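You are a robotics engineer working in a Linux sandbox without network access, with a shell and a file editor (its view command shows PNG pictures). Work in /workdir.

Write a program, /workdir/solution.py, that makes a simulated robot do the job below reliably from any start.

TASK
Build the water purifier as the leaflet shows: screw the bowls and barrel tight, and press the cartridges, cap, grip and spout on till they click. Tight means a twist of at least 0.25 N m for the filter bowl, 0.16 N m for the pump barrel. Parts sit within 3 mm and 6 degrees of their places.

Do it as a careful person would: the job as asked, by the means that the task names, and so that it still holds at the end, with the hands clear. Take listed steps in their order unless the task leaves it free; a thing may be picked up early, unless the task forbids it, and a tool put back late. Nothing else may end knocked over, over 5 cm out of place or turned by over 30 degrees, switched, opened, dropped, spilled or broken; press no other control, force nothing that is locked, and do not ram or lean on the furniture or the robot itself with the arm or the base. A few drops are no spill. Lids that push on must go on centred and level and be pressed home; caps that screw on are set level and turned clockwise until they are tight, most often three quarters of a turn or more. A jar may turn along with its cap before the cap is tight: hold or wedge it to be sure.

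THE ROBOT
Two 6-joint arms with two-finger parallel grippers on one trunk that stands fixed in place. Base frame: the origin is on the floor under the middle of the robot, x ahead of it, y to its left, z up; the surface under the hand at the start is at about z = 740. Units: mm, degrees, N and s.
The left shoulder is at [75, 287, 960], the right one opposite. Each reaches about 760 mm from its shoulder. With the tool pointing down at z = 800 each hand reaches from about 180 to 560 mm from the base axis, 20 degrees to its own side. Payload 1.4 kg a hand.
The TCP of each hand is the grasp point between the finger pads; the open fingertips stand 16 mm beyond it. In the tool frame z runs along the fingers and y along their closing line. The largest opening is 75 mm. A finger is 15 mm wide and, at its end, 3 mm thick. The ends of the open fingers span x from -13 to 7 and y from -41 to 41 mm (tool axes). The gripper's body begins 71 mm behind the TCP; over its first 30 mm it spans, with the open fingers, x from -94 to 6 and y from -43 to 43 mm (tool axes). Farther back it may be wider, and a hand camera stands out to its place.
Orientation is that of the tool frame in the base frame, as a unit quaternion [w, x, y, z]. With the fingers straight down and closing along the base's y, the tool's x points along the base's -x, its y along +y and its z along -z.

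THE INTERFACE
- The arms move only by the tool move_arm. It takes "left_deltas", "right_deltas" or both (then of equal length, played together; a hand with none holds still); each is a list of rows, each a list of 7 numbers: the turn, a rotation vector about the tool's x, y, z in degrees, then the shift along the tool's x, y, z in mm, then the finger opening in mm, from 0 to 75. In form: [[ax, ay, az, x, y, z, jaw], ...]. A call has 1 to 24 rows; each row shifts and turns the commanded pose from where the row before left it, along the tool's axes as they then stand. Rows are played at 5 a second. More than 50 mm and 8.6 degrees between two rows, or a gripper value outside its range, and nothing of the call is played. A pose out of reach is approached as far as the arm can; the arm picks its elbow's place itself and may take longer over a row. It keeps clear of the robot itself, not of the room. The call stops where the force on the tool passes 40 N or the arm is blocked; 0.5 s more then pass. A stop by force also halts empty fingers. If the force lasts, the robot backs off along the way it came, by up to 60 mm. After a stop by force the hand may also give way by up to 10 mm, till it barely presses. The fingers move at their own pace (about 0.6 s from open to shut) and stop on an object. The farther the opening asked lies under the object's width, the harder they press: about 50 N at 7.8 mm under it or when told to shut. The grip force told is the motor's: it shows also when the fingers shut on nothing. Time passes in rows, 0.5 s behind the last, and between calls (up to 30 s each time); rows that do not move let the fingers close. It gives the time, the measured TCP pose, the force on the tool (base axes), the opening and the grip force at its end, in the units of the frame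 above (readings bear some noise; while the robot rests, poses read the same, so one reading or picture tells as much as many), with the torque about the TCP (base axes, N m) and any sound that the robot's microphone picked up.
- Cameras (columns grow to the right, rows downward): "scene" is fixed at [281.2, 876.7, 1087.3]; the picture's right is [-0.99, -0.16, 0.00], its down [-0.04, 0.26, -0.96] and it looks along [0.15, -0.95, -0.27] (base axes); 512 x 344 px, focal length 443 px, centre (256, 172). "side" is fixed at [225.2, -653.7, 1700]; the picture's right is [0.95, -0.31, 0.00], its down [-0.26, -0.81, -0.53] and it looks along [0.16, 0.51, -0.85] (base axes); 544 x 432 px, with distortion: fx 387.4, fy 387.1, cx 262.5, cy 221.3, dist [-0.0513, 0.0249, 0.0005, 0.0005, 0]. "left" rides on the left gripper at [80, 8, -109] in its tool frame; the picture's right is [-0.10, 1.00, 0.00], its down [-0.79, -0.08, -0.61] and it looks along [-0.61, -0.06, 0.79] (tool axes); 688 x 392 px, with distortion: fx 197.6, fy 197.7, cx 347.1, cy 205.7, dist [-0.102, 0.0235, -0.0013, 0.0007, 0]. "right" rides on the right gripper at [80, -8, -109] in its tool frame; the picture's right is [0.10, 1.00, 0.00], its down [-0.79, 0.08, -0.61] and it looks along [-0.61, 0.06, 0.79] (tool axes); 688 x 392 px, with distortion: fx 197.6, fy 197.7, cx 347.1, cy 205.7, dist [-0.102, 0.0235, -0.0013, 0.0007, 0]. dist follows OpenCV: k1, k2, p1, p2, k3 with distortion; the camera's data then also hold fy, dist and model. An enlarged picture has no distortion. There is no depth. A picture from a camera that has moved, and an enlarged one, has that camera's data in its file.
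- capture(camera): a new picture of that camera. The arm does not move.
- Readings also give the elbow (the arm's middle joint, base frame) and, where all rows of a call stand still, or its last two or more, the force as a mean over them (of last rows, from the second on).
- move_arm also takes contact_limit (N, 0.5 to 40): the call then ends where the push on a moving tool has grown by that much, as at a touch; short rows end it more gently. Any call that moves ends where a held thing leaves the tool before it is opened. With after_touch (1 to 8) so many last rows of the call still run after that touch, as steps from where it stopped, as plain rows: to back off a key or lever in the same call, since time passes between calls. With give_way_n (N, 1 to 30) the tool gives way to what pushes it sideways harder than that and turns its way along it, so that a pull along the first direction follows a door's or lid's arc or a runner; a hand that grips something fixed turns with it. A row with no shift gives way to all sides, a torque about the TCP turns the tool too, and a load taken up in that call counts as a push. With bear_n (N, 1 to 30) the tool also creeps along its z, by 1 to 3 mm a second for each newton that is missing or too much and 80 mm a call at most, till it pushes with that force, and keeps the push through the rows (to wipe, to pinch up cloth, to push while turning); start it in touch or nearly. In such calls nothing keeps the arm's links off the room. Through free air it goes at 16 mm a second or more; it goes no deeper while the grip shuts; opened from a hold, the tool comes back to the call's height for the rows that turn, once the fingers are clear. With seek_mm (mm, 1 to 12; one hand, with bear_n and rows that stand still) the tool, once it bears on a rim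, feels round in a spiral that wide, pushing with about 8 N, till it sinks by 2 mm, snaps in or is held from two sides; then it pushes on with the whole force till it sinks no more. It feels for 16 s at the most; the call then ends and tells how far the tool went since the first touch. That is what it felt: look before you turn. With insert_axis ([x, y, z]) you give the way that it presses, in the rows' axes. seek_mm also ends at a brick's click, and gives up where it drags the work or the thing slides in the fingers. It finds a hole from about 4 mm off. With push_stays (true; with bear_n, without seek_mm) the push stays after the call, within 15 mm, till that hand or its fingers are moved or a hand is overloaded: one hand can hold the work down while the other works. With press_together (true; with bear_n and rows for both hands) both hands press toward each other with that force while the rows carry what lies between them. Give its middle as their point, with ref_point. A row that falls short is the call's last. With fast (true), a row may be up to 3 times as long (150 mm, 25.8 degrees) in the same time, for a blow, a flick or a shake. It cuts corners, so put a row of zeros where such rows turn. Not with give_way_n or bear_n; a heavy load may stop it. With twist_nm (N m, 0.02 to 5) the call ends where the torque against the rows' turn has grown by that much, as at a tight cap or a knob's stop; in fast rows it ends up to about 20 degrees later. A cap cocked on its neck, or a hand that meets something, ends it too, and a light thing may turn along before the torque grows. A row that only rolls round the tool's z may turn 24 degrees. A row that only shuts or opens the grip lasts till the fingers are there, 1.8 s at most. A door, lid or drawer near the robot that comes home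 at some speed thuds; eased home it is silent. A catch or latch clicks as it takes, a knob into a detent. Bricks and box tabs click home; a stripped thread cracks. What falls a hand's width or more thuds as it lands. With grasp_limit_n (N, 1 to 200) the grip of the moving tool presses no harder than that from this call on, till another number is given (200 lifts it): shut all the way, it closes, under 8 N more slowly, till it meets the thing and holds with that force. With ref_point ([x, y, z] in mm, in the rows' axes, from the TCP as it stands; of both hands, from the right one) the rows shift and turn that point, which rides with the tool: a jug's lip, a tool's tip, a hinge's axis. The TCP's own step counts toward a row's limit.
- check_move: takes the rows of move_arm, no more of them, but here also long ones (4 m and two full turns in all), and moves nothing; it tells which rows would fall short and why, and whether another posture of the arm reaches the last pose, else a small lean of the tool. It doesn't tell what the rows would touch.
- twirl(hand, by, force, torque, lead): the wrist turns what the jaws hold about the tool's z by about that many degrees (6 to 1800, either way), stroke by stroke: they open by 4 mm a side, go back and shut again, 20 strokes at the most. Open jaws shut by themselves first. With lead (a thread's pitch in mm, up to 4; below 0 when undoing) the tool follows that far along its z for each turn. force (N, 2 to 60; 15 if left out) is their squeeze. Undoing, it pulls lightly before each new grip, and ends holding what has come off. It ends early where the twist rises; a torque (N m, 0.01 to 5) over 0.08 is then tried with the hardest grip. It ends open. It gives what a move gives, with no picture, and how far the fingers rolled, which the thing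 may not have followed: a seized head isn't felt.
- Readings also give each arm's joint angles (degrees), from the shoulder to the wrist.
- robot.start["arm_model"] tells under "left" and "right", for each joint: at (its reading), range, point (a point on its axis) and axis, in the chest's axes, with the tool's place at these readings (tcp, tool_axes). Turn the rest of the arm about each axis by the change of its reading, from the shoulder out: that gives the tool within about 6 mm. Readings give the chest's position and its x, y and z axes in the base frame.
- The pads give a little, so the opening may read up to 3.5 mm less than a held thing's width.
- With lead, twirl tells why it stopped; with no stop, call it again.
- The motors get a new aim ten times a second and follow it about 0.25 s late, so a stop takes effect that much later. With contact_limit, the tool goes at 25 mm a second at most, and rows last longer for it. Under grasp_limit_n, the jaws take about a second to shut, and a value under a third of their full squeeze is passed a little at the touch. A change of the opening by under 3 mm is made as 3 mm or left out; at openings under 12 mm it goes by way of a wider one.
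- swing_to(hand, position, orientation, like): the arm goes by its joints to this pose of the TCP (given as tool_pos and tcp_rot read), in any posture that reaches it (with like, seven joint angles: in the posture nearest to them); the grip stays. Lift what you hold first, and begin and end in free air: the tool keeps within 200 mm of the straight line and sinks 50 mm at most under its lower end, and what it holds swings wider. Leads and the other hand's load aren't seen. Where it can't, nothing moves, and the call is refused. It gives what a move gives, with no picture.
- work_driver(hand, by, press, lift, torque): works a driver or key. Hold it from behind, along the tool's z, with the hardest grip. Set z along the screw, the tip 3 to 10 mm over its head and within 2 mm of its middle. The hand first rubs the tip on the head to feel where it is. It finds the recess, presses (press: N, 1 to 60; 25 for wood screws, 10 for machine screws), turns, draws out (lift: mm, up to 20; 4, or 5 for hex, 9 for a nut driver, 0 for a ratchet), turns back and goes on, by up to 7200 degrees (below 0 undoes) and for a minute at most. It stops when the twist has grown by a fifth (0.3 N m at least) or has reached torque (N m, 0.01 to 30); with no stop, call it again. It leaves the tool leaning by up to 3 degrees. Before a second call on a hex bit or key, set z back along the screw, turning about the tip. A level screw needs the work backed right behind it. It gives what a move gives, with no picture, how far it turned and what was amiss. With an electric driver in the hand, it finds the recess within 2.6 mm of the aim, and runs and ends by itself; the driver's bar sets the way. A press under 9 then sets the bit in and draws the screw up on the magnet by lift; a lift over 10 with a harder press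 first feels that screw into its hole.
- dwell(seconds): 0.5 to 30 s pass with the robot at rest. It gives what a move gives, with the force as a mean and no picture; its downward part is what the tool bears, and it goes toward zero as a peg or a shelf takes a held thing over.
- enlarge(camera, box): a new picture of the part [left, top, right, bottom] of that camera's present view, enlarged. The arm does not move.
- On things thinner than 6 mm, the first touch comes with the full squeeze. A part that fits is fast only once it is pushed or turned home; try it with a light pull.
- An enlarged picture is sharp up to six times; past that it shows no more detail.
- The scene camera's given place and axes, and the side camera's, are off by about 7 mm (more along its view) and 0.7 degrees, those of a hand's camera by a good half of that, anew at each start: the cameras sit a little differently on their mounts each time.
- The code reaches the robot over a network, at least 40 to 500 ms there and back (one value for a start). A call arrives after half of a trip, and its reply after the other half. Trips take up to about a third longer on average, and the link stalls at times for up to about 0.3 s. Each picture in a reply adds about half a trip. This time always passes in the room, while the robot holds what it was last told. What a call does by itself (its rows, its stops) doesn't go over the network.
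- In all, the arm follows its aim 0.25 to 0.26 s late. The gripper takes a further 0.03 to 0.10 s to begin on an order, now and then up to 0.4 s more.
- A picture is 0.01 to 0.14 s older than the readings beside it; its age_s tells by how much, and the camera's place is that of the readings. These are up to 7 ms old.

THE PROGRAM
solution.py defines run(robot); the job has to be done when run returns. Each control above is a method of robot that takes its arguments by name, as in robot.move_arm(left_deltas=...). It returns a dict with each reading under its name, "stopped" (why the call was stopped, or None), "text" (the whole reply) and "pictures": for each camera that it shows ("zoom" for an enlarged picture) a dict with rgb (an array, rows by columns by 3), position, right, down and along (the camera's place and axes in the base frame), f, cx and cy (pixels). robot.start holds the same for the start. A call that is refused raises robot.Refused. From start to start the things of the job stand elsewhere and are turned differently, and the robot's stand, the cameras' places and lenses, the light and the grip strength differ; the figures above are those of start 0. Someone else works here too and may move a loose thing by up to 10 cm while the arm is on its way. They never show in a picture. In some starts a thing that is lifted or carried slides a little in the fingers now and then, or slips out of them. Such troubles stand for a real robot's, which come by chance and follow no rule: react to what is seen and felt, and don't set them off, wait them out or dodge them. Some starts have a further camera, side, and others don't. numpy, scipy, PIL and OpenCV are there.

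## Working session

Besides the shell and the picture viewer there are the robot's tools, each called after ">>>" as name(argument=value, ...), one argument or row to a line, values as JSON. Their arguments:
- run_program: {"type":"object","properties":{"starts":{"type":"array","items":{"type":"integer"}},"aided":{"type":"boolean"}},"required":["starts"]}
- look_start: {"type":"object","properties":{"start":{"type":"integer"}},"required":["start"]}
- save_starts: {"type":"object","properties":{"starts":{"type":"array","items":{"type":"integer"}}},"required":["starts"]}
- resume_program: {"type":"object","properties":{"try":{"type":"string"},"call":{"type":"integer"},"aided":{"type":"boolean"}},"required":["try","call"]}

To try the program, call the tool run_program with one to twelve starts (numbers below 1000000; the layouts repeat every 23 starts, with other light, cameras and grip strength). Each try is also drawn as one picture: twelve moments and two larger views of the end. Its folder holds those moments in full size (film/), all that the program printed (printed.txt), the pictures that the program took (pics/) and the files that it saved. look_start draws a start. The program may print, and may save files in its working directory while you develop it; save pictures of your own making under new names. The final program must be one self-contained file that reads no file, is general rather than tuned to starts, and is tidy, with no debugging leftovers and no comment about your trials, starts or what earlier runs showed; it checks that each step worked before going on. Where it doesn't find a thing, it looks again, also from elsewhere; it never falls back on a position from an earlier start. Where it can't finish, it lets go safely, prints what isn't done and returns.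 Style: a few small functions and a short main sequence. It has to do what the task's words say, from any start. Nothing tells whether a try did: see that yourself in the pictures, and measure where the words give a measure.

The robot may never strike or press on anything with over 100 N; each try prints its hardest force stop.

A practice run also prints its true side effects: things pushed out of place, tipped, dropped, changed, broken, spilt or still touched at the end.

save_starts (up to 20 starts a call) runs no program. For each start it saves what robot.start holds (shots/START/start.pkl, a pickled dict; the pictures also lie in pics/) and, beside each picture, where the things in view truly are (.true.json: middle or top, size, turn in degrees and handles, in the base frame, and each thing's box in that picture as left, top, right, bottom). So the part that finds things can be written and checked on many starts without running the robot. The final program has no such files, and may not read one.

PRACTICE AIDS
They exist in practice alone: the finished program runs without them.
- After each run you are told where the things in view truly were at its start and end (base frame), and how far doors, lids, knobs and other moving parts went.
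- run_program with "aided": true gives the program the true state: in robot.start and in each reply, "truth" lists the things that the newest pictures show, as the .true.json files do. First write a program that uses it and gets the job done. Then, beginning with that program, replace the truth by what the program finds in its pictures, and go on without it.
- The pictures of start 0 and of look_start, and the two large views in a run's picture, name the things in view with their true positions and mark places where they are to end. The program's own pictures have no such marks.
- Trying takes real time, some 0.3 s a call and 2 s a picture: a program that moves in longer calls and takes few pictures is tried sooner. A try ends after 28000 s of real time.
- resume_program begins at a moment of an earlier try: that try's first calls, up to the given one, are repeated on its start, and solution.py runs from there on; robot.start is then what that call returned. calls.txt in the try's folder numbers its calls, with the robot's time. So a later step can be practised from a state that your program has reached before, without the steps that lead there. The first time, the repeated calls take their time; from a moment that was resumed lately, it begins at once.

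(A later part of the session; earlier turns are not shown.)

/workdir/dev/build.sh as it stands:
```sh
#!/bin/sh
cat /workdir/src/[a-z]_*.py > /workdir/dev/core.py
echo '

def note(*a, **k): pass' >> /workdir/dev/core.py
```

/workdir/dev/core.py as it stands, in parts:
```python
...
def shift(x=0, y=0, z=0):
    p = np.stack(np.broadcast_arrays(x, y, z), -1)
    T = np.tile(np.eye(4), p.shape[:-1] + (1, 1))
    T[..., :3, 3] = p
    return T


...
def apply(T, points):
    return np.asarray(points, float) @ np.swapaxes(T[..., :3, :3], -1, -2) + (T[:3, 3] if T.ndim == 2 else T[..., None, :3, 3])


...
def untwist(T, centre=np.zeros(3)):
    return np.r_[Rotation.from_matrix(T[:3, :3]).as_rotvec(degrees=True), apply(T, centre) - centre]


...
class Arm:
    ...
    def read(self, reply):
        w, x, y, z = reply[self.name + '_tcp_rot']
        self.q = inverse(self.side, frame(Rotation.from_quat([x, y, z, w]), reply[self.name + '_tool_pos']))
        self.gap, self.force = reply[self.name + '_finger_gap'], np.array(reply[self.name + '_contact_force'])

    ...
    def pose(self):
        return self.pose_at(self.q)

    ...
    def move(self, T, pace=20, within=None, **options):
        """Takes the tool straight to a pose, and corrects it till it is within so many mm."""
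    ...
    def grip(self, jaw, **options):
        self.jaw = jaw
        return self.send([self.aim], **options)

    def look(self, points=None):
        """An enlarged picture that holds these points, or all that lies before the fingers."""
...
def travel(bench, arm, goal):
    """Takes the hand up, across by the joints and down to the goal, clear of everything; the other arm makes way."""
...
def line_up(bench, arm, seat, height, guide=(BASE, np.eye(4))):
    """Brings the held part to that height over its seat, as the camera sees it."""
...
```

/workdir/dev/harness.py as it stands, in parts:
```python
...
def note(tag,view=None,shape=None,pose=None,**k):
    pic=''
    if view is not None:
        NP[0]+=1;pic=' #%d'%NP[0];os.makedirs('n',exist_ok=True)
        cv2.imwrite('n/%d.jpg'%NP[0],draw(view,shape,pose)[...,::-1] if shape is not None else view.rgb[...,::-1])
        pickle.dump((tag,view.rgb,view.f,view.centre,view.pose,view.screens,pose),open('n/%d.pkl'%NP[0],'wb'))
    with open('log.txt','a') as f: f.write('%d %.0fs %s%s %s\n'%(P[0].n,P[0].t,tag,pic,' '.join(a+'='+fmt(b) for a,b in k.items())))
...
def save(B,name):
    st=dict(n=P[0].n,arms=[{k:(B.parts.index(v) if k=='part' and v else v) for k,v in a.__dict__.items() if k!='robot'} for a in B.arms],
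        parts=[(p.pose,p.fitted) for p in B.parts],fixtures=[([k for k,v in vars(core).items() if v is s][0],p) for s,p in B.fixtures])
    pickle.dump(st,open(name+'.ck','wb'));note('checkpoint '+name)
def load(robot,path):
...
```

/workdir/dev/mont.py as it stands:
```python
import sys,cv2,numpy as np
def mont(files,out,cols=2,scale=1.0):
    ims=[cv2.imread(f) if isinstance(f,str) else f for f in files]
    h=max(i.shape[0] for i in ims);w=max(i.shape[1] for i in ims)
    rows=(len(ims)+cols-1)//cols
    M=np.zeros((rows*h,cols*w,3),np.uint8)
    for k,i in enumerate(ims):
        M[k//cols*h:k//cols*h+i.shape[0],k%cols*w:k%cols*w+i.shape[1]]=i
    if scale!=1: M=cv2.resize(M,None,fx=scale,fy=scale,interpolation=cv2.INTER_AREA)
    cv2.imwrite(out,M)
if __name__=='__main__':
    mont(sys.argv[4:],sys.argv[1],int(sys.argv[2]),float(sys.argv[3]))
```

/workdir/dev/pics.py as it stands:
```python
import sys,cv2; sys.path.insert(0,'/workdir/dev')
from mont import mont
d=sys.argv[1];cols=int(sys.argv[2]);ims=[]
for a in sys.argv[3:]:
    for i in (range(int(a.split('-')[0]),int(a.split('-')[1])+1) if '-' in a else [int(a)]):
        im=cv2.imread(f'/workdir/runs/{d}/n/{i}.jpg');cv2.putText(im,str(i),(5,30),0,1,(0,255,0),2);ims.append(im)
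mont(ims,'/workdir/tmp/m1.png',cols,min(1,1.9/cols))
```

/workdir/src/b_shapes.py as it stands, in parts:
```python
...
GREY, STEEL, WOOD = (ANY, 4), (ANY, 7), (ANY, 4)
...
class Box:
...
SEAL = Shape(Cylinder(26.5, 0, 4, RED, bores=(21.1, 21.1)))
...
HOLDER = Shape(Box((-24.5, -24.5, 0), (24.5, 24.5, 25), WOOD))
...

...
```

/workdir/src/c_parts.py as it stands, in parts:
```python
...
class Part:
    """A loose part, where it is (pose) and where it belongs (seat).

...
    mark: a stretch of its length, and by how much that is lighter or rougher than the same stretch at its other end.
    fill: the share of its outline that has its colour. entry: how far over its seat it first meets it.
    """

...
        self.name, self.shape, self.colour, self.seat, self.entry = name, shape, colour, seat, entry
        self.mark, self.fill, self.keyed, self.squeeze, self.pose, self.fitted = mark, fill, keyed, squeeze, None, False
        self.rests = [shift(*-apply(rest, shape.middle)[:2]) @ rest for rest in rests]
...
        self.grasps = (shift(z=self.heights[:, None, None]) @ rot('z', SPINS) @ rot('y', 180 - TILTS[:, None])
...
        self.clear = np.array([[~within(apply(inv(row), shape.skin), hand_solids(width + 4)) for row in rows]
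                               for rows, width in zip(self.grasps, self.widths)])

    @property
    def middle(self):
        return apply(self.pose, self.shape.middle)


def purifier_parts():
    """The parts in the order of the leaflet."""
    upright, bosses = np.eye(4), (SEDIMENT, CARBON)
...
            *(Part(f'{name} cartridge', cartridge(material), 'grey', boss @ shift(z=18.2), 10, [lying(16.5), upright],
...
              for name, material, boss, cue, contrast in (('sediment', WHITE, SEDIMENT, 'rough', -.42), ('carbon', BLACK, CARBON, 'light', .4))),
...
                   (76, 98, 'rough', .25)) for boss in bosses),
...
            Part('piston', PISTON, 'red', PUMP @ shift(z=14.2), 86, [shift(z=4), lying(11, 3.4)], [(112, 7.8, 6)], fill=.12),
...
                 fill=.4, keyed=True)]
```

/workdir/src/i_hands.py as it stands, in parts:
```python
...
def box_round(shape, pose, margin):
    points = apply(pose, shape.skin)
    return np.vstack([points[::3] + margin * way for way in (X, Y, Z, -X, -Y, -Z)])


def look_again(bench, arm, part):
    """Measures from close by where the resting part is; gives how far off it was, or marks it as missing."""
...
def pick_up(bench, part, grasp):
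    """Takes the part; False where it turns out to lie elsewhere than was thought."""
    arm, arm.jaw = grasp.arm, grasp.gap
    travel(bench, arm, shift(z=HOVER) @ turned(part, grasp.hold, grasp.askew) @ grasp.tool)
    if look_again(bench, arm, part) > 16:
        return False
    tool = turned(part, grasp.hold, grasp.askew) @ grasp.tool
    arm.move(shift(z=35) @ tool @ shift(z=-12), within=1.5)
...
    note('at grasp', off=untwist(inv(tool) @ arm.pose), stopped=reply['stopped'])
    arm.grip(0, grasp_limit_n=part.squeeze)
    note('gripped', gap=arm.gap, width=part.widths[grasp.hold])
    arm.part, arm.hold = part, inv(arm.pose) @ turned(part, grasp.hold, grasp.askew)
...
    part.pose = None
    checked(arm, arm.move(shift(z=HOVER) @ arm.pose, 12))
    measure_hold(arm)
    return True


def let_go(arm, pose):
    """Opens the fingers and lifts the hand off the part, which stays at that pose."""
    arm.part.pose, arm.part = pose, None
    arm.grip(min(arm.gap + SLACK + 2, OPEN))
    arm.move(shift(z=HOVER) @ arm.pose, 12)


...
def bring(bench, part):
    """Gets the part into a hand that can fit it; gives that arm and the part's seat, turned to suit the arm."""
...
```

View /workdir/tmp/m1.png

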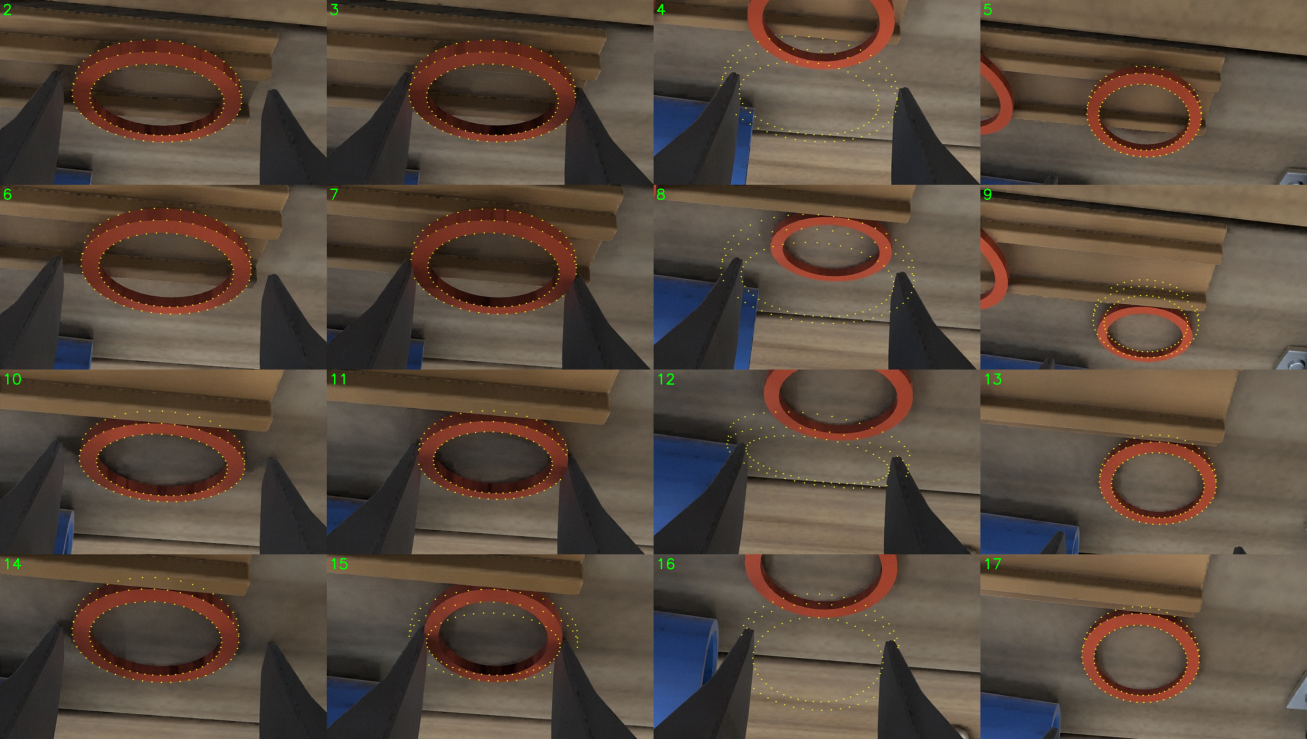

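```bash
cd /workdir; python3 - <<'E'
s=open('src/c_parts.py').read()
s=s.replace("self.heights, self.widths, self.depths = np.transpose(holds)","self.heights, self.widths, self.depths, aside = np.transpose([(*hold, 0)[:4] for hold in holds])")
s=s.replace("shift(2.8 - .3 * self.depths, 0, -self.depths)","shift(2.8 - .3 * self.depths, aside, -self.depths)")
s=s.replace("Part('seal', SEAL, 'red', boss @ shift(z=8), 10, [shift(z=10), upright], [(2, 53, 12)], fill=.35, squeeze=3)","Part('seal', SEAL, 'red', boss @ shift(z=24), 4, [shift(z=10), upright], [(2, 5.4, 12, y) for y in (-23.8, 23.8)], fill=.35, squeeze=20)")
s=s.replace("(height, width, depth between the fingers)","(height, width, depth between the fingers, way off its axis)")
open('src/c_parts.py','w').write(s)
s=open('src/i_hands.py').read()
s=s.replace("arm.hold[1, 3] -= apply(arm.hold, part.heights[grasp.hold] * Z)[1]","arm.hold[1, 3] -= (arm.hold @ grasp.tool)[1, 3]")
s=s.replace("reply = arm.move(tool, 6, within=1, contact_limit=15)","reply = arm.move(tool, 6, contact_limit=10)")
s=s.replace("    arm.move(tool @ shift(z=-12), 12, contact_limit=15)\n","    arm.move(tool @ shift(z=-12), 12, within=1, contact_limit=15)\n")
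open('src/i_hands.py','w').write(s)
s=open('src/b_shapes.py').read()
s=s.replace("Box((-23, -74, 0), (23, 74, 3), WOOD)","Box((-23, -74, 0), (23, 74, 4), WOOD)")
open('src/b_shapes.py','w').write(s)
E
sh dev/build.sh; cat > solution.py <<'E'
import sys; sys.path.insert(0,'/workdir/dev')
from harness import *
@guarded
def run(robot):
    B=load(robot,'014_start0/ready')
    for part in B.parts[:2]:
        arm,seat=bring(B,part)
        travel(B,arm,shift(z=18)@seat@inv(arm.hold))
        line_up(B,arm,seat,5);save(B,'seal over')
        arm.move(seat@inv(arm.hold),4,contact_limit=6)
        box=box_round(SEAL,shift(z=-12)@seat,15)
        note('down',arm.look(box),off=untwist(inv(seat)@arm.pose@arm.hold))
        arm.grip(13);note('open',arm.look(box))
        let_go(arm,shift(z=-24)@seat);look_again(B,arm,part);note('at',z=part.pose[:3,3]);part.fitted=True
    save(B,'seals')
E
```

```text
(no output)
```

>>> resume_program(
  try="014_start0",
  call=85,
)

```text
start 0: the program ran to its end; ended at 250 s after 78 calls; force stops 0; side effects: none; picture: runs/017_start0/film.png
truly, at the start (base frame, mm): bowl seal middle [450.0, -288.0, 752.0], turned -90.0 degrees; bowl seal middle [450.0, -372.0, 752.0], turned -90.0 degrees; pump piston middle [560.0, 210.0, 806.0], turned -90.0 degrees; sediment cartridge middle [383.0, -9.0, 756.0], turned -63.0 degrees; carbon cartridge middle [615.0, 27.0, 756.0], turned -49.0 degrees; filter bowl middle [381.0, -492.0, 767.0], turned 25.0 degrees; filter bowl middle [543.0, -371.0, 767.0], turned 85.0 degrees; pump barrel middle [302.0, 174.0, 756.0], turned -18.0 degrees; barrel cap middle [380.0, 353.0, 747.0], turned 163.0 degrees; pump grip middle [415.0, 178.0, 755.0], turned -10.0 degrees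; purifier spout middle [672.0, -201.0, 747.0], turned -150.0 degrees
truly, at the end (base frame, mm): bowl seal middle [509.0, -4.0, 780.0], turned -86.0 degrees; bowl seal middle [509.0, -90.0, 784.0], turned -42.0 degrees; pump piston middle [560.0, 210.0, 806.0], turned -90.0 degrees; sediment cartridge middle [383.0, -9.0, 756.0], turned -63.0 degrees; carbon cartridge middle [615.0, 27.0, 756.0], turned -49.0 degrees; filter bowl middle [381.0, -492.0, 767.0], turned 25.0 degrees; filter bowl middle [543.0, -371.0, 767.0], turned 85.0 degrees; pump barrel middle [302.0, 174.0, 756.0], turned -18.0 degrees; barrel cap middle [380.0, 353.0, 747.0], turned 163.0 degrees; pump grip middle [415.0, 178.0, 755.0], turned -10.0 degrees; purifier spout middle [672.0, -201.0, 747.0], turned -150.0 degrees; leaflet middle [871.0, -2.0, 873.0], turned -90.0 degrees
```

```bash
cd /workdir; d=$(ls runs|tail -1); cat runs/$d/log.txt; python3 dev/pics.py $d 4 1-$(ls runs/$d/n/*.jpg|wc -l|awk '{print ($1>20?20:$1)}')
```

```text
85 0s grasp part=seal cost=12.05 arm=right hold=0 askew=0 gap=19.40 tilt=25.00
87 166s look_again #1 score=0.94 off=[-0.0 0.1 0.0 2.6 1.1 -0.0]
97 179s at grasp off=[0.1 0.2 -0.1 1.0 0.5 0.7] stopped=None
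98 181s gripped gap=5.70 width=5.40
100 183s hold #2 met=0.40 off=[-0.9 -0.3 0.4 -2.0 -0.3 4.2]
102 186s hold #3 met=0.43 off=[-0.2 -0.2 0.1 -0.2 0.2 0.3]
102 186s sight #4 met=0.84 off=[-0.1 0.3 0.0 -0.6 0.6 -1.2]
102 186s line up off=[0.2 -0.8 0.0 1.7 -1.1 16.1]
108 192s hold #5 met=0.39 off=[-0.1 0.0 0.1 -0.1 0.0 0.2]
108 192s sight #6 met=0.79 off=[0.1 -0.3 -0.2 -0.1 0.2 2.7]
108 192s line up off=[-0.2 0.8 0.2 -2.6 -0.4 -5.1]
114 197s hold #7 met=0.39 off=[0.1 -0.1 -0.0 0.0 -0.0 -0.2]
114 197s sight #8 met=0.74 off=[0.0 0.2 0.1 0.1 0.0 -1.0]
114 197s line up off=[-0.1 -0.8 -0.2 1.3 0.5 2.1]
120 202s hold #9 met=0.40 off=[-0.1 0.0 0.0 0.0 0.0 0.1]
120 202s sight #10 met=0.79 off=[0.1 -0.1 0.0 0.9 -0.3 0.3]
120 202s line up off=[-0.1 0.3 -0.1 -3.4 0.6 -3.9]
125 208s checkpoint seal over 
127 209s down #11 off=[-0.3 0.3 -0.1 -3.1 -0.8 -1.2]
129 210s open #12 
132 213s look_again #13 score=0.27 off=[0.1 0.0 0.0 13.1 4.9 0.8]
132 213s at z=[13.1 29.9 26.6]
132 213s grasp part=seal cost=11.70 arm=right hold=1 askew=0 gap=19.40 tilt=25.00
134 219s look_again #14 score=0.94 off=[-0.2 -0.0 0.1 3.3 -1.2 0.2]
142 229s at grasp off=[-0.1 0.4 0.1 2.3 0.6 0.5] stopped=None
143 230s gripped gap=5.10 width=5.40
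145 232s hold #15 met=0.90 off=[0.8 0.1 -0.4 -2.4 1.0 1.4]
147 236s hold #16 met=0.89 off=[-0.0 -0.1 0.0 -0.1 0.1 -0.1]
147 236s sight #17 met=0.66 off=[0.2 0.2 0.2 -0.8 1.7 -0.5]
147 236s line up off=[-0.2 -0.1 -0.3 -1.4 -2.3 14.5]
153 241s hold #18 met=0.89 off=[0.2 -0.0 -0.1 0.0 0.0 -0.1]
153 241s sight #19 met=0.56 off=[-0.1 -0.1 -0.1 0.5 -0.1 0.6]
153 241s line up off=[-0.2 0.2 -0.0 -1.0 0.6 -1.5]
156 244s hold #20 met=0.90 off=[0.1 0.0 -0.0 -0.0 0.0 0.1]
156 244s sight #21 met=0.53 off=[-0.0 0.0 -0.1 -0.2 -0.0 0.0]
156 244s line up off=[-0.4 -0.0 -0.2 0.4 -0.0 -0.1]
156 244s checkpoint seal over 
158 246s down #22 off=[-0.2 0.1 -0.2 -1.3 -0.4 -0.7]
160 247s open #23 
163 250s look_again #24 score=0.21 off=[0.0 -0.0 -0.0 10.6 9.6 0.4]
163 250s at z=[10.6 -50.4 26.2]
163 250s checkpoint seals 
```

View /workdir/tmp/m1.png

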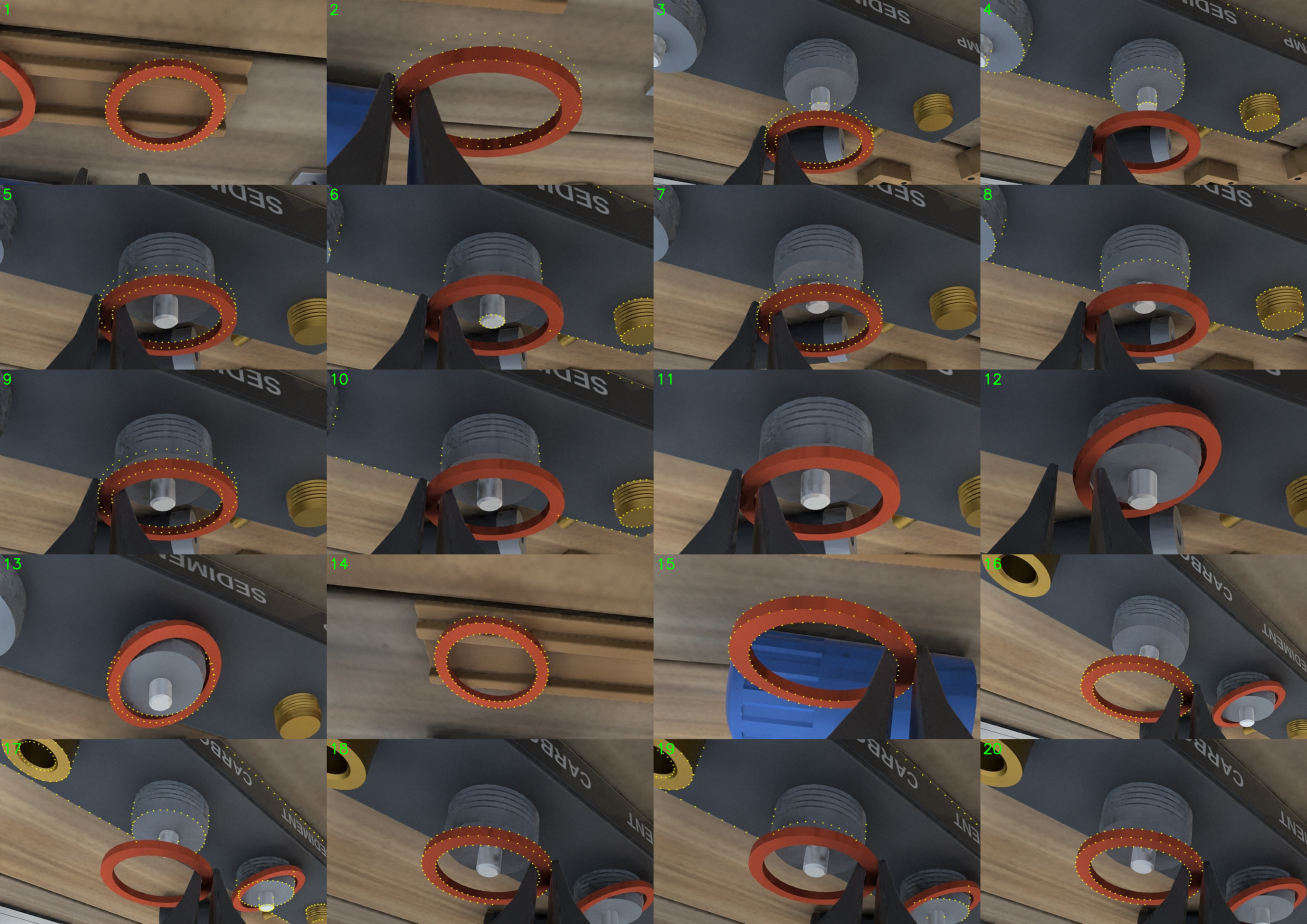

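```bash
cd /workdir && wc -l src/*.py && cat src/a_head.py src/b_shapes.py src/c_parts.py
```

```text
   78 src/a_head.py
  176 src/b_shapes.py
   55 src/c_parts.py
  115 src/c_view.py
  153 src/d_arm.py
  106 src/e_calib.py
   88 src/f_bench.py
  113 src/g_find.py
  107 src/h_plan.py
   87 src/i_hands.py
   28 src/j_fit.py
   12 src/k_main.py
 1118 total
"""Builds the water purifier with two soft arms and their hand cameras.

All poses are 4x4 matrices in mm, in the frame of the purifier's base: the origin lies on the table under
its middle, y points to its pump end and z up. A part's own z runs from its lower end to its upper end.
"""
import collections
import copy
import itertools

import cv2
import numpy as np
from numpy.linalg import inv, norm
from scipy.optimize import least_squares
from scipy.spatial.transform import Rotation


class Failed(Exception):
    """A step did not work."""


# ---------------------------------------------------------------- geometry

X, Y, Z = np.eye(3)


def unit(v):
    return v / (norm(v, axis=-1, keepdims=True) + 1e-12)


def rot(axis, degrees):
    """Turn(s) about the axis x, y or z."""
    a = np.radians(degrees)
    T = np.tile(np.eye(4), np.shape(a) + (1, 1))
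    i, j = {'x': (1, 2), 'y': (2, 0), 'z': (0, 1)}[axis]
    T[..., i, i] = T[..., j, j] = np.cos(a)
    T[..., j, i], T[..., i, j] = np.sin(a), -np.sin(a)
    return T


def shift(x=0, y=0, z=0):
    p = np.stack(np.broadcast_arrays(x, y, z), -1)
    T = np.tile(np.eye(4), p.shape[:-1] + (1, 1))
    T[..., :3, 3] = p
    return T


def frame(rotation, position):
    T = shift(*position)
    T[:3, :3] = rotation.as_matrix()
    return T


def apply(T, points):
    return np.asarray(points, float) @ np.swapaxes(T[..., :3, :3], -1, -2) + (T[:3, 3] if T.ndim == 2 else T[..., None, :3, 3])


def twist(w, centre=np.zeros(3)):
    """The motion that turns by the rotation vector w[:3] about the centre and shifts by w[3:]."""
    R = Rotation.from_rotvec(w[:3], degrees=True)
    return frame(R, centre - R.apply(centre) + w[3:])


def untwist(T, centre=np.zeros(3)):
    return np.r_[Rotation.from_matrix(T[:3, :3]).as_rotvec(degrees=True), apply(T, centre) - centre]


def angle(a, b):
    return np.degrees(np.arccos(np.clip((unit(a) * unit(b)).sum(-1), -1, 1)))


def azimuth(v):
    return np.degrees(np.arctan2(v[..., 1], v[..., 0]))


def wrap(degrees):
    return (degrees + 180) % 360 - 180


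# ---------------------------------------------------------------- shapes

# A material: the change of colour that is met on leaving its outline (zero: any change), and its brightness.
ANY = (0, 0, 0)
PAINT, BLUE, RED = ((1.5, 0, -1.1), 2), ((.8, 0, -.8), 3), ((-.8, .8, 0), 3)
BRASS, WHITE, BLACK = ((-.6, -.3, .8), 5), ((-.33, -.33, -.33), 8), ((.33, .33, .33), 1)
GREY, STEEL, WOOD = (ANY, 4), (ANY, 7), (ANY, 4)


def circle(n):
    a = np.arange(n) * 2 * np.pi / n
    return np.c_[np.cos(a), np.sin(a), 0 * a]


def between(a, b, spacing):
    n = max(int(norm(np.subtract(b, a)) / spacing), 1)
    return a + (np.arange(n)[:, None] + .5) / n * np.subtract(b, a)


def edge_rows(points, along, outward, change):
    """Edge samples: each row holds a point, the edge's direction, its outer side and the change of colour."""
    return np.hstack(np.broadcast_arrays(points, along, outward, change))


def hull(planes):
    """A convex solid: its planes (outward normal, offset), filled up to a common number."""
    planes = np.array(planes, float)
    return np.resize(planes / norm(planes[:, :3], axis=1, keepdims=True), (14, 4))


class Cylinder:
    def __init__(self, radius, z0, z1, material, place=np.eye(4), ends=(1, 1), bores=(0, 0)):
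        """ends: 0 where the rim doesn't show, 1 for a free end, or the material that goes on beyond it."""
        self.radius, self.z, self.material, self.place, self.ends, self.bores = radius, (z0, z1), material, place, ends, bores
        self.solid = hull(np.r_[np.c_[circle(12), [-.97 * radius] * 12], [[*Z, -z1], [*-Z, z0]]]) @ inv(place)
        self.skin = self.points(8)

    def points(self, spacing):
        ring = circle(4 * int(1.5 * self.radius / spacing + 1)) * self.radius
        levels = np.linspace(*self.z, int(np.ptp(self.z) / spacing) + 2)
        return apply(self.place, np.vstack([ring + z * Z for z in levels] + [ring[::2] / 2 + z * Z for z in self.z]))

    def edges(self, eye):
        eye, r, (change, brightness) = apply(inv(self.place), eye), self.radius, self.material
        half = np.degrees(np.arccos(min(r / norm(eye[:2]), 1)))
        rows = [edge_rows(between(r * side + self.z[0] * Z, r * side + self.z[1] * Z, 4), Z, side, change)
                for side in rot('z', azimuth(eye) + np.array([-half, half]))[:, :3, 0]]
        for z, out, end, bore in zip(self.z, (-Z, Z), self.ends, self.bores):
            side = circle(int(10 + 1.4 * r))
            rim, along = r * side + z * Z, np.cross(Z, side)
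            side_seen, face_seen = ((eye - rim) * side).sum(1) > 0, (eye - rim) @ out > 0
            if end == 1:
                rows.append(edge_rows(rim, along, side + out, change)[side_seen != face_seen])
                rows.append(edge_rows(rim, along, side - out, ANY)[side_seen & face_seen])
            elif end:
                rows.append(edge_rows(rim, along, out, np.sign(end[1] - brightness) * np.ones(3) / 3)[side_seen])
            if bore:
                rows.append(edge_rows(bore * side + z * Z, along, -side, ANY)[face_seen][::1 + (bore < r / 2)])
        return moved_edges(self.place, np.vstack(rows))


class Box:
    def __init__(self, low, high, material, bevel=0.):
        self.low, self.high, self.material, self.bevel = np.array(low, float), np.array(high, float), material, bevel
        self.solid = hull(np.r_[np.c_[np.eye(3), .6 * bevel - self.high], np.c_[-np.eye(3), self.low + .6 * bevel]])
        self.skin = self.points(16)

    def points(self, spacing):
        axes = [np.linspace(a, b, int((b - a) / spacing) + 2) for a, b in zip(self.low, self.high)]
        grid = np.stack(np.meshgrid(*axes), -1).reshape(-1, 3)
        return grid[((grid == self.high) | (grid == self.low) & (Z == 0)).any(1)]

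    def edges(self, eye):
        middle, half, rows = (self.low + self.high) / 2, (self.high - self.low) / 2 - self.bevel, []
        for n, m, along in [(s * n, t * m, np.cross(n, m)) for n, m in ((X, Y), (X, Z), (Y, Z)) for s in (-1, 1) for t in (-1, 1)]:
            corner = middle + (n + m) * half
            a, b = (eye - corner) @ n, (eye - corner) @ m
            if a * b < 0:
                out = unit(abs(b) * n + abs(a) * m)
                points = between(corner - along * half, corner + along * half, 6) + self.bevel * out
                rows.append(edge_rows(points, along, out, self.material[0]))
        return np.vstack(rows)


class Fingertips:
    """The outline of the open fingers as the hand's camera sees it, in the tool frame."""
    middle = np.zeros(3)
    lines = [((6.5, 40.2, 14.5), (6.5, 44.4, -9), Y), ((6.5, 45.9, -14), (6.5, 50.9, -26), Y), ((5.5, 37.5, 16), (-2, 37.5, 16), Z),
             ((-7.3, 37.5, 14), (-24.6, 37.5, -8), Z - X), ((6.2, 37.8, 16), (6.2, 39.7, 16), Z)]

    def edges(self, pose, eye):
        return moved_edges(pose, np.vstack([edge_rows(between(a * m, b * m, 1 if a[2] != b[2] else .4), unit(b * m - a * m), out * m, PAINT[0])
                                            for a, b, out in self.lines for m in (X + Y + Z, X - Y + Z)]))


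def moved_edges(T, rows):
    R = T[:3, :3].T
    return np.c_[rows[:, :3] @ R + T[:3, 3], rows[:, 3:6] @ R, rows[:, 6:9] @ R, rows[:, 9:]]


def hidden(points, eye, solids):
    """Which points the solids hide from the eye."""
    a = solids[..., :3] @ points.T + solids[..., 3:] + .4
    b = solids[..., :3] @ eye[:, None] + solids[..., 3:] + .4
    crossing = a / (a - b + 1e-12)
    enters = np.where(a > 0, np.where(b < 0, crossing, 9), 0).max(1)
    leaves = np.where((a <= 0) & (b > 0), crossing, 1).min(1)
    return (enters < leaves).any(0)


class Shape:
    """A rigid thing made of cylinders and boxes."""

    def __init__(self, *pieces):
        self.pieces = pieces
        self.solids = np.array([p.solid for p in pieces])
        self.skin = np.vstack([p.skin for p in pieces])
        self.middle = (self.skin.min(0) + self.skin.max(0)) / 2

    def edges(self, pose, eye):
        """The edges that the thing shows to the eye at that pose."""
        eye = apply(inv(pose), eye)
        rows = np.vstack([p.edges(eye) for p in self.pieces])
        return moved_edges(pose, rows[~hidden(rows[:, :3], eye, self.solids)])


def tube(radius, path, material):
    """Cylinders along a path of (x, z) points."""
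    return [Cylinder(radius, 0, np.hypot(c - a, d - b), material, shift(a, 0, b) @ rot('y', np.degrees(np.arctan2(c - a, d - b))),
                     (0, int((c, d) == path[-1]))) for (a, b), (c, d) in zip(path, path[1:])]


def cartridge(material):
    return Shape(Cylinder(16.5, 0, 14, GREY, ends=(1, material), bores=(6.5, 0)), Cylinder(16.1, 14, 74, material, ends=(0, 0)),
                 Cylinder(16.5, 74, 80, material, ends=(0, 1)))


PUMP, SEDIMENT, CARBON, OUT = (shift(0, y, 25.8) for y in (105, 25, -60, -125))
BASE = Shape(
    Box((-36.4, -144.6, .9), (36.4, 144.6, 25.8), PAINT, bevel=2), Box((-11, 145, 0), (11, 166.5, 4.4), BLUE),
    Box((-11, -166.5, 0), (11, -145, 4.4), BLUE), Cylinder(11.9, 0, 18, BRASS, OUT, bores=(0, 6.4)),
    Cylinder(10.8, 0, 10, BRASS, PUMP, (1, 0)), Cylinder(9.5, 10, 14.2, BRASS, PUMP, (0, 1)),
    *[piece for boss in (SEDIMENT, CARBON) for piece in (
        Cylinder(20.5, 0, 12, WHITE, boss, (0, 0)), Cylinder(19.1, 12, 18.2, WHITE, boss, (0, 1)), Cylinder(5, 18, 28.4, WHITE, boss, (0, 1)))])
SEAL = Shape(Cylinder(26.5, 0, 4, RED, bores=(21.1, 21.1)))
BOWL = Shape(Cylinder(27, 0, 104, BLUE, bores=(22.5, 0)), Cylinder(17, 104, 108, BLUE, ends=(0, 0)))
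BARREL = Shape(Cylinder(16, 0, 58.5, STEEL, ends=(1, 0), bores=(12.6, 0)), Cylinder(16.3, 58.5, 82, GREY, ends=(STEEL, STEEL)),
               Cylinder(16, 82, 100, STEEL, ends=(0, 1), bores=(0, 13)))
PISTON = Shape(Cylinder(11, 0, 12, RED), Cylinder(3.9, 12, 125, STEEL, ends=(0, 1)))
CAP = Shape(Cylinder(21, 0, 15, BLACK, bores=(16.5, 4.5)))
GRIP = Shape(Cylinder(12, 0, 17, RED, ends=(1, 0)), Cylinder(21, 17, 27, RED), Cylinder(13, 27, 31, RED, ends=(0, 0)))
SPOUT = Shape(Cylinder(5.8, 0, 18, BRASS, ends=(1, 0)), Cylinder(10, 18, 40, BRASS),
              *tube(4.3, [(0, 40), (0, 68), (2.3, 76.5), (8.5, 82.7), (17, 85), (32.5, 85), (40.6, 81.6), (44, 73.5), (44, 65)], STEEL))
HOLDER = Shape(Box((-24.5, -24.5, 0), (24.5, 24.5, 25), WOOD))
RACK = Shape(Box((-23, -74, 0), (23, 74, 4), WOOD), Box((-17, -74, 0), (-11, 74, 10), WOOD), Box((11, -74, 0), (17, 74, 10), WOOD))


def hand_solids(gap):
    """The hand in the tool frame: fingers, body, wrist and camera."""
    fingers = [hull([(0, -s, 0, gap / 2), (0, s, .3, -gap / 2 - 7.5), (1, 0, 0, -7), (0, 0, 1, -16), (0, 0, -1, -60),
                     (-54, 0, 57, -1180), (-1, 0, 0, -101), (0, s, 0, -gap / 2 - 26)]) for s in (-1, 1)]
    return np.r_[fingers, HAND.solids]


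def finger_points(gap):
    outline = [(7, 0, -48), (7, 0, 16), (-3, 0, 16), (-60, 0, -38), (-101, 0, -48), (-40, 0, -48), (-10, 0, 0)]
    points = np.vstack([outline] + [between(a, b, 8) for a, b in zip(outline, outline[1:])])
    thickness = np.interp(points[:, 2:], [-50, -10, 16], [26, 7, 2.7])
    return np.vstack([points + side * Y * (gap / 2 + share * thickness) for side in (-1, 1) for share in (0, 1)])


HAND = Shape(Box((-101, -43, -85), (6, 43, -48), GREY), Cylinder(32, -200, -85, GREY, shift(x=-44)),
             Box((-15, -14, -132), (75, 14, -114), GREY), Cylinder(14.5, -21, 21, GREY, shift(87.3, 0, -118.5) @ rot('x', 90)))
HAND_POINTS = np.vstack([piece.points(spacing) for piece, spacing in zip(HAND.pieces, (18, 20, 18, 9))])


# ---------------------------------------------------------------- the parts

TILTS, SPINS = np.r_[-145:50:10, 50, 54, 58, 65:130:10, 130:146:5], np.arange(0, 360, 9)


def lying(height, slope=0, spin=0):
    return shift(z=height) @ rot('y', 90 + slope) @ rot('z', spin)


def within(points, solids, margin=0):
    """Whether any of the points (of each set) is inside one of the solids."""
    depths = points @ solids[..., :3].reshape(-1, 3).T + solids[..., 3].ravel()
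    return (depths.reshape(*points.shape[:-1], len(solids), -1).max(-1) < margin).any((-1, -2))


class Part:
    """A loose part, where it is (pose) and where it belongs (seat).

    rests: how it may rest on the table. holds: where to grip it (height, width, depth between the fingers, way off its axis).
    mark: a stretch of its length, and by how much that is lighter or rougher than the same stretch at its other end.
    fill: the share of its outline that has its colour. entry: how far over its seat it first meets it.
    """

    def __init__(self, name, shape, colour, seat, entry, rests, holds, mark=None, fill=1., keyed=False, squeeze=200):
        self.name, self.shape, self.colour, self.seat, self.entry = name, shape, colour, seat, entry
        self.mark, self.fill, self.keyed, self.squeeze, self.pose, self.fitted = mark, fill, keyed, squeeze, None, False
        self.rests = [shift(*-apply(rest, shape.middle)[:2]) @ rest for rest in rests]
        self.heights, self.widths, self.depths, aside = np.transpose([(*hold, 0)[:4] for hold in holds])
        self.grasps = (shift(z=self.heights[:, None, None]) @ rot('z', SPINS) @ rot('y', 180 - TILTS[:, None])
                       @ shift(2.8 - .3 * self.depths, aside, -self.depths)[:, None, None])
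        self.clear = np.array([[~within(apply(inv(row), shape.skin), hand_solids(width + 4)) for row in rows]
                               for rows, width in zip(self.grasps, self.widths)])

    @property
    def middle(self):
        return apply(self.pose, self.shape.middle)


def purifier_parts():
    """The parts in the order of the leaflet."""
    upright, bosses = np.eye(4), (SEDIMENT, CARBON)
    return [*(Part('seal', SEAL, 'red', boss @ shift(z=24), 4, [shift(z=10), upright], [(2, 5.4, 12, y) for y in (-23.8, 23.8)], fill=.35, squeeze=20) for boss in bosses),
            *(Part(f'{name} cartridge', cartridge(material), 'grey', boss @ shift(z=18.2), 10, [lying(16.5), upright],
                   [(66, 32.5, 6), (68, 32.5, 12), (40, 32.5, 8), (12, 32.5, 12)], (5, 13, cue, contrast))
              for name, material, boss, cue, contrast in (('sediment', WHITE, SEDIMENT, 'rough', -.42), ('carbon', BLACK, CARBON, 'light', .4))),
            *(Part('bowl', BOWL, 'blue', boss @ shift(z=4), 94, [lying(27), upright], [(88, 54, 2), (90, 54, 12), (55, 54, 7), (14, 54, 12)],
                   (76, 98, 'rough', .25)) for boss in bosses),
            Part('barrel', BARREL, 'grey', PUMP, 14, [lying(16.2), upright], [(85, 32.5, 6), (88, 32.5, 12), (50, 32.5, 8), (12, 32.5, 12)], (62, 78, 'light', -.17)),
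            Part('piston', PISTON, 'red', PUMP @ shift(z=14.2), 86, [shift(z=4), lying(11, 3.4)], [(112, 7.8, 6)], fill=.12),
            Part('cap', CAP, 'grey', PUMP @ shift(z=90), 50, [upright], [(10, 42, 12)]),
            Part('grip', GRIP, 'red', PUMP @ shift(z=125), 14, [upright], [(22, 42, 6), (24, 42, 12)]),
            Part('spout', SPOUT, 'brass', OUT @ rot('z', -90), 18, [lying(10, 0, -83), lying(10, 0, 83)], [(29, 20, 9), (29, 20, 12), (74, 8.6, 4)],
                 fill=.4, keyed=True)]
```

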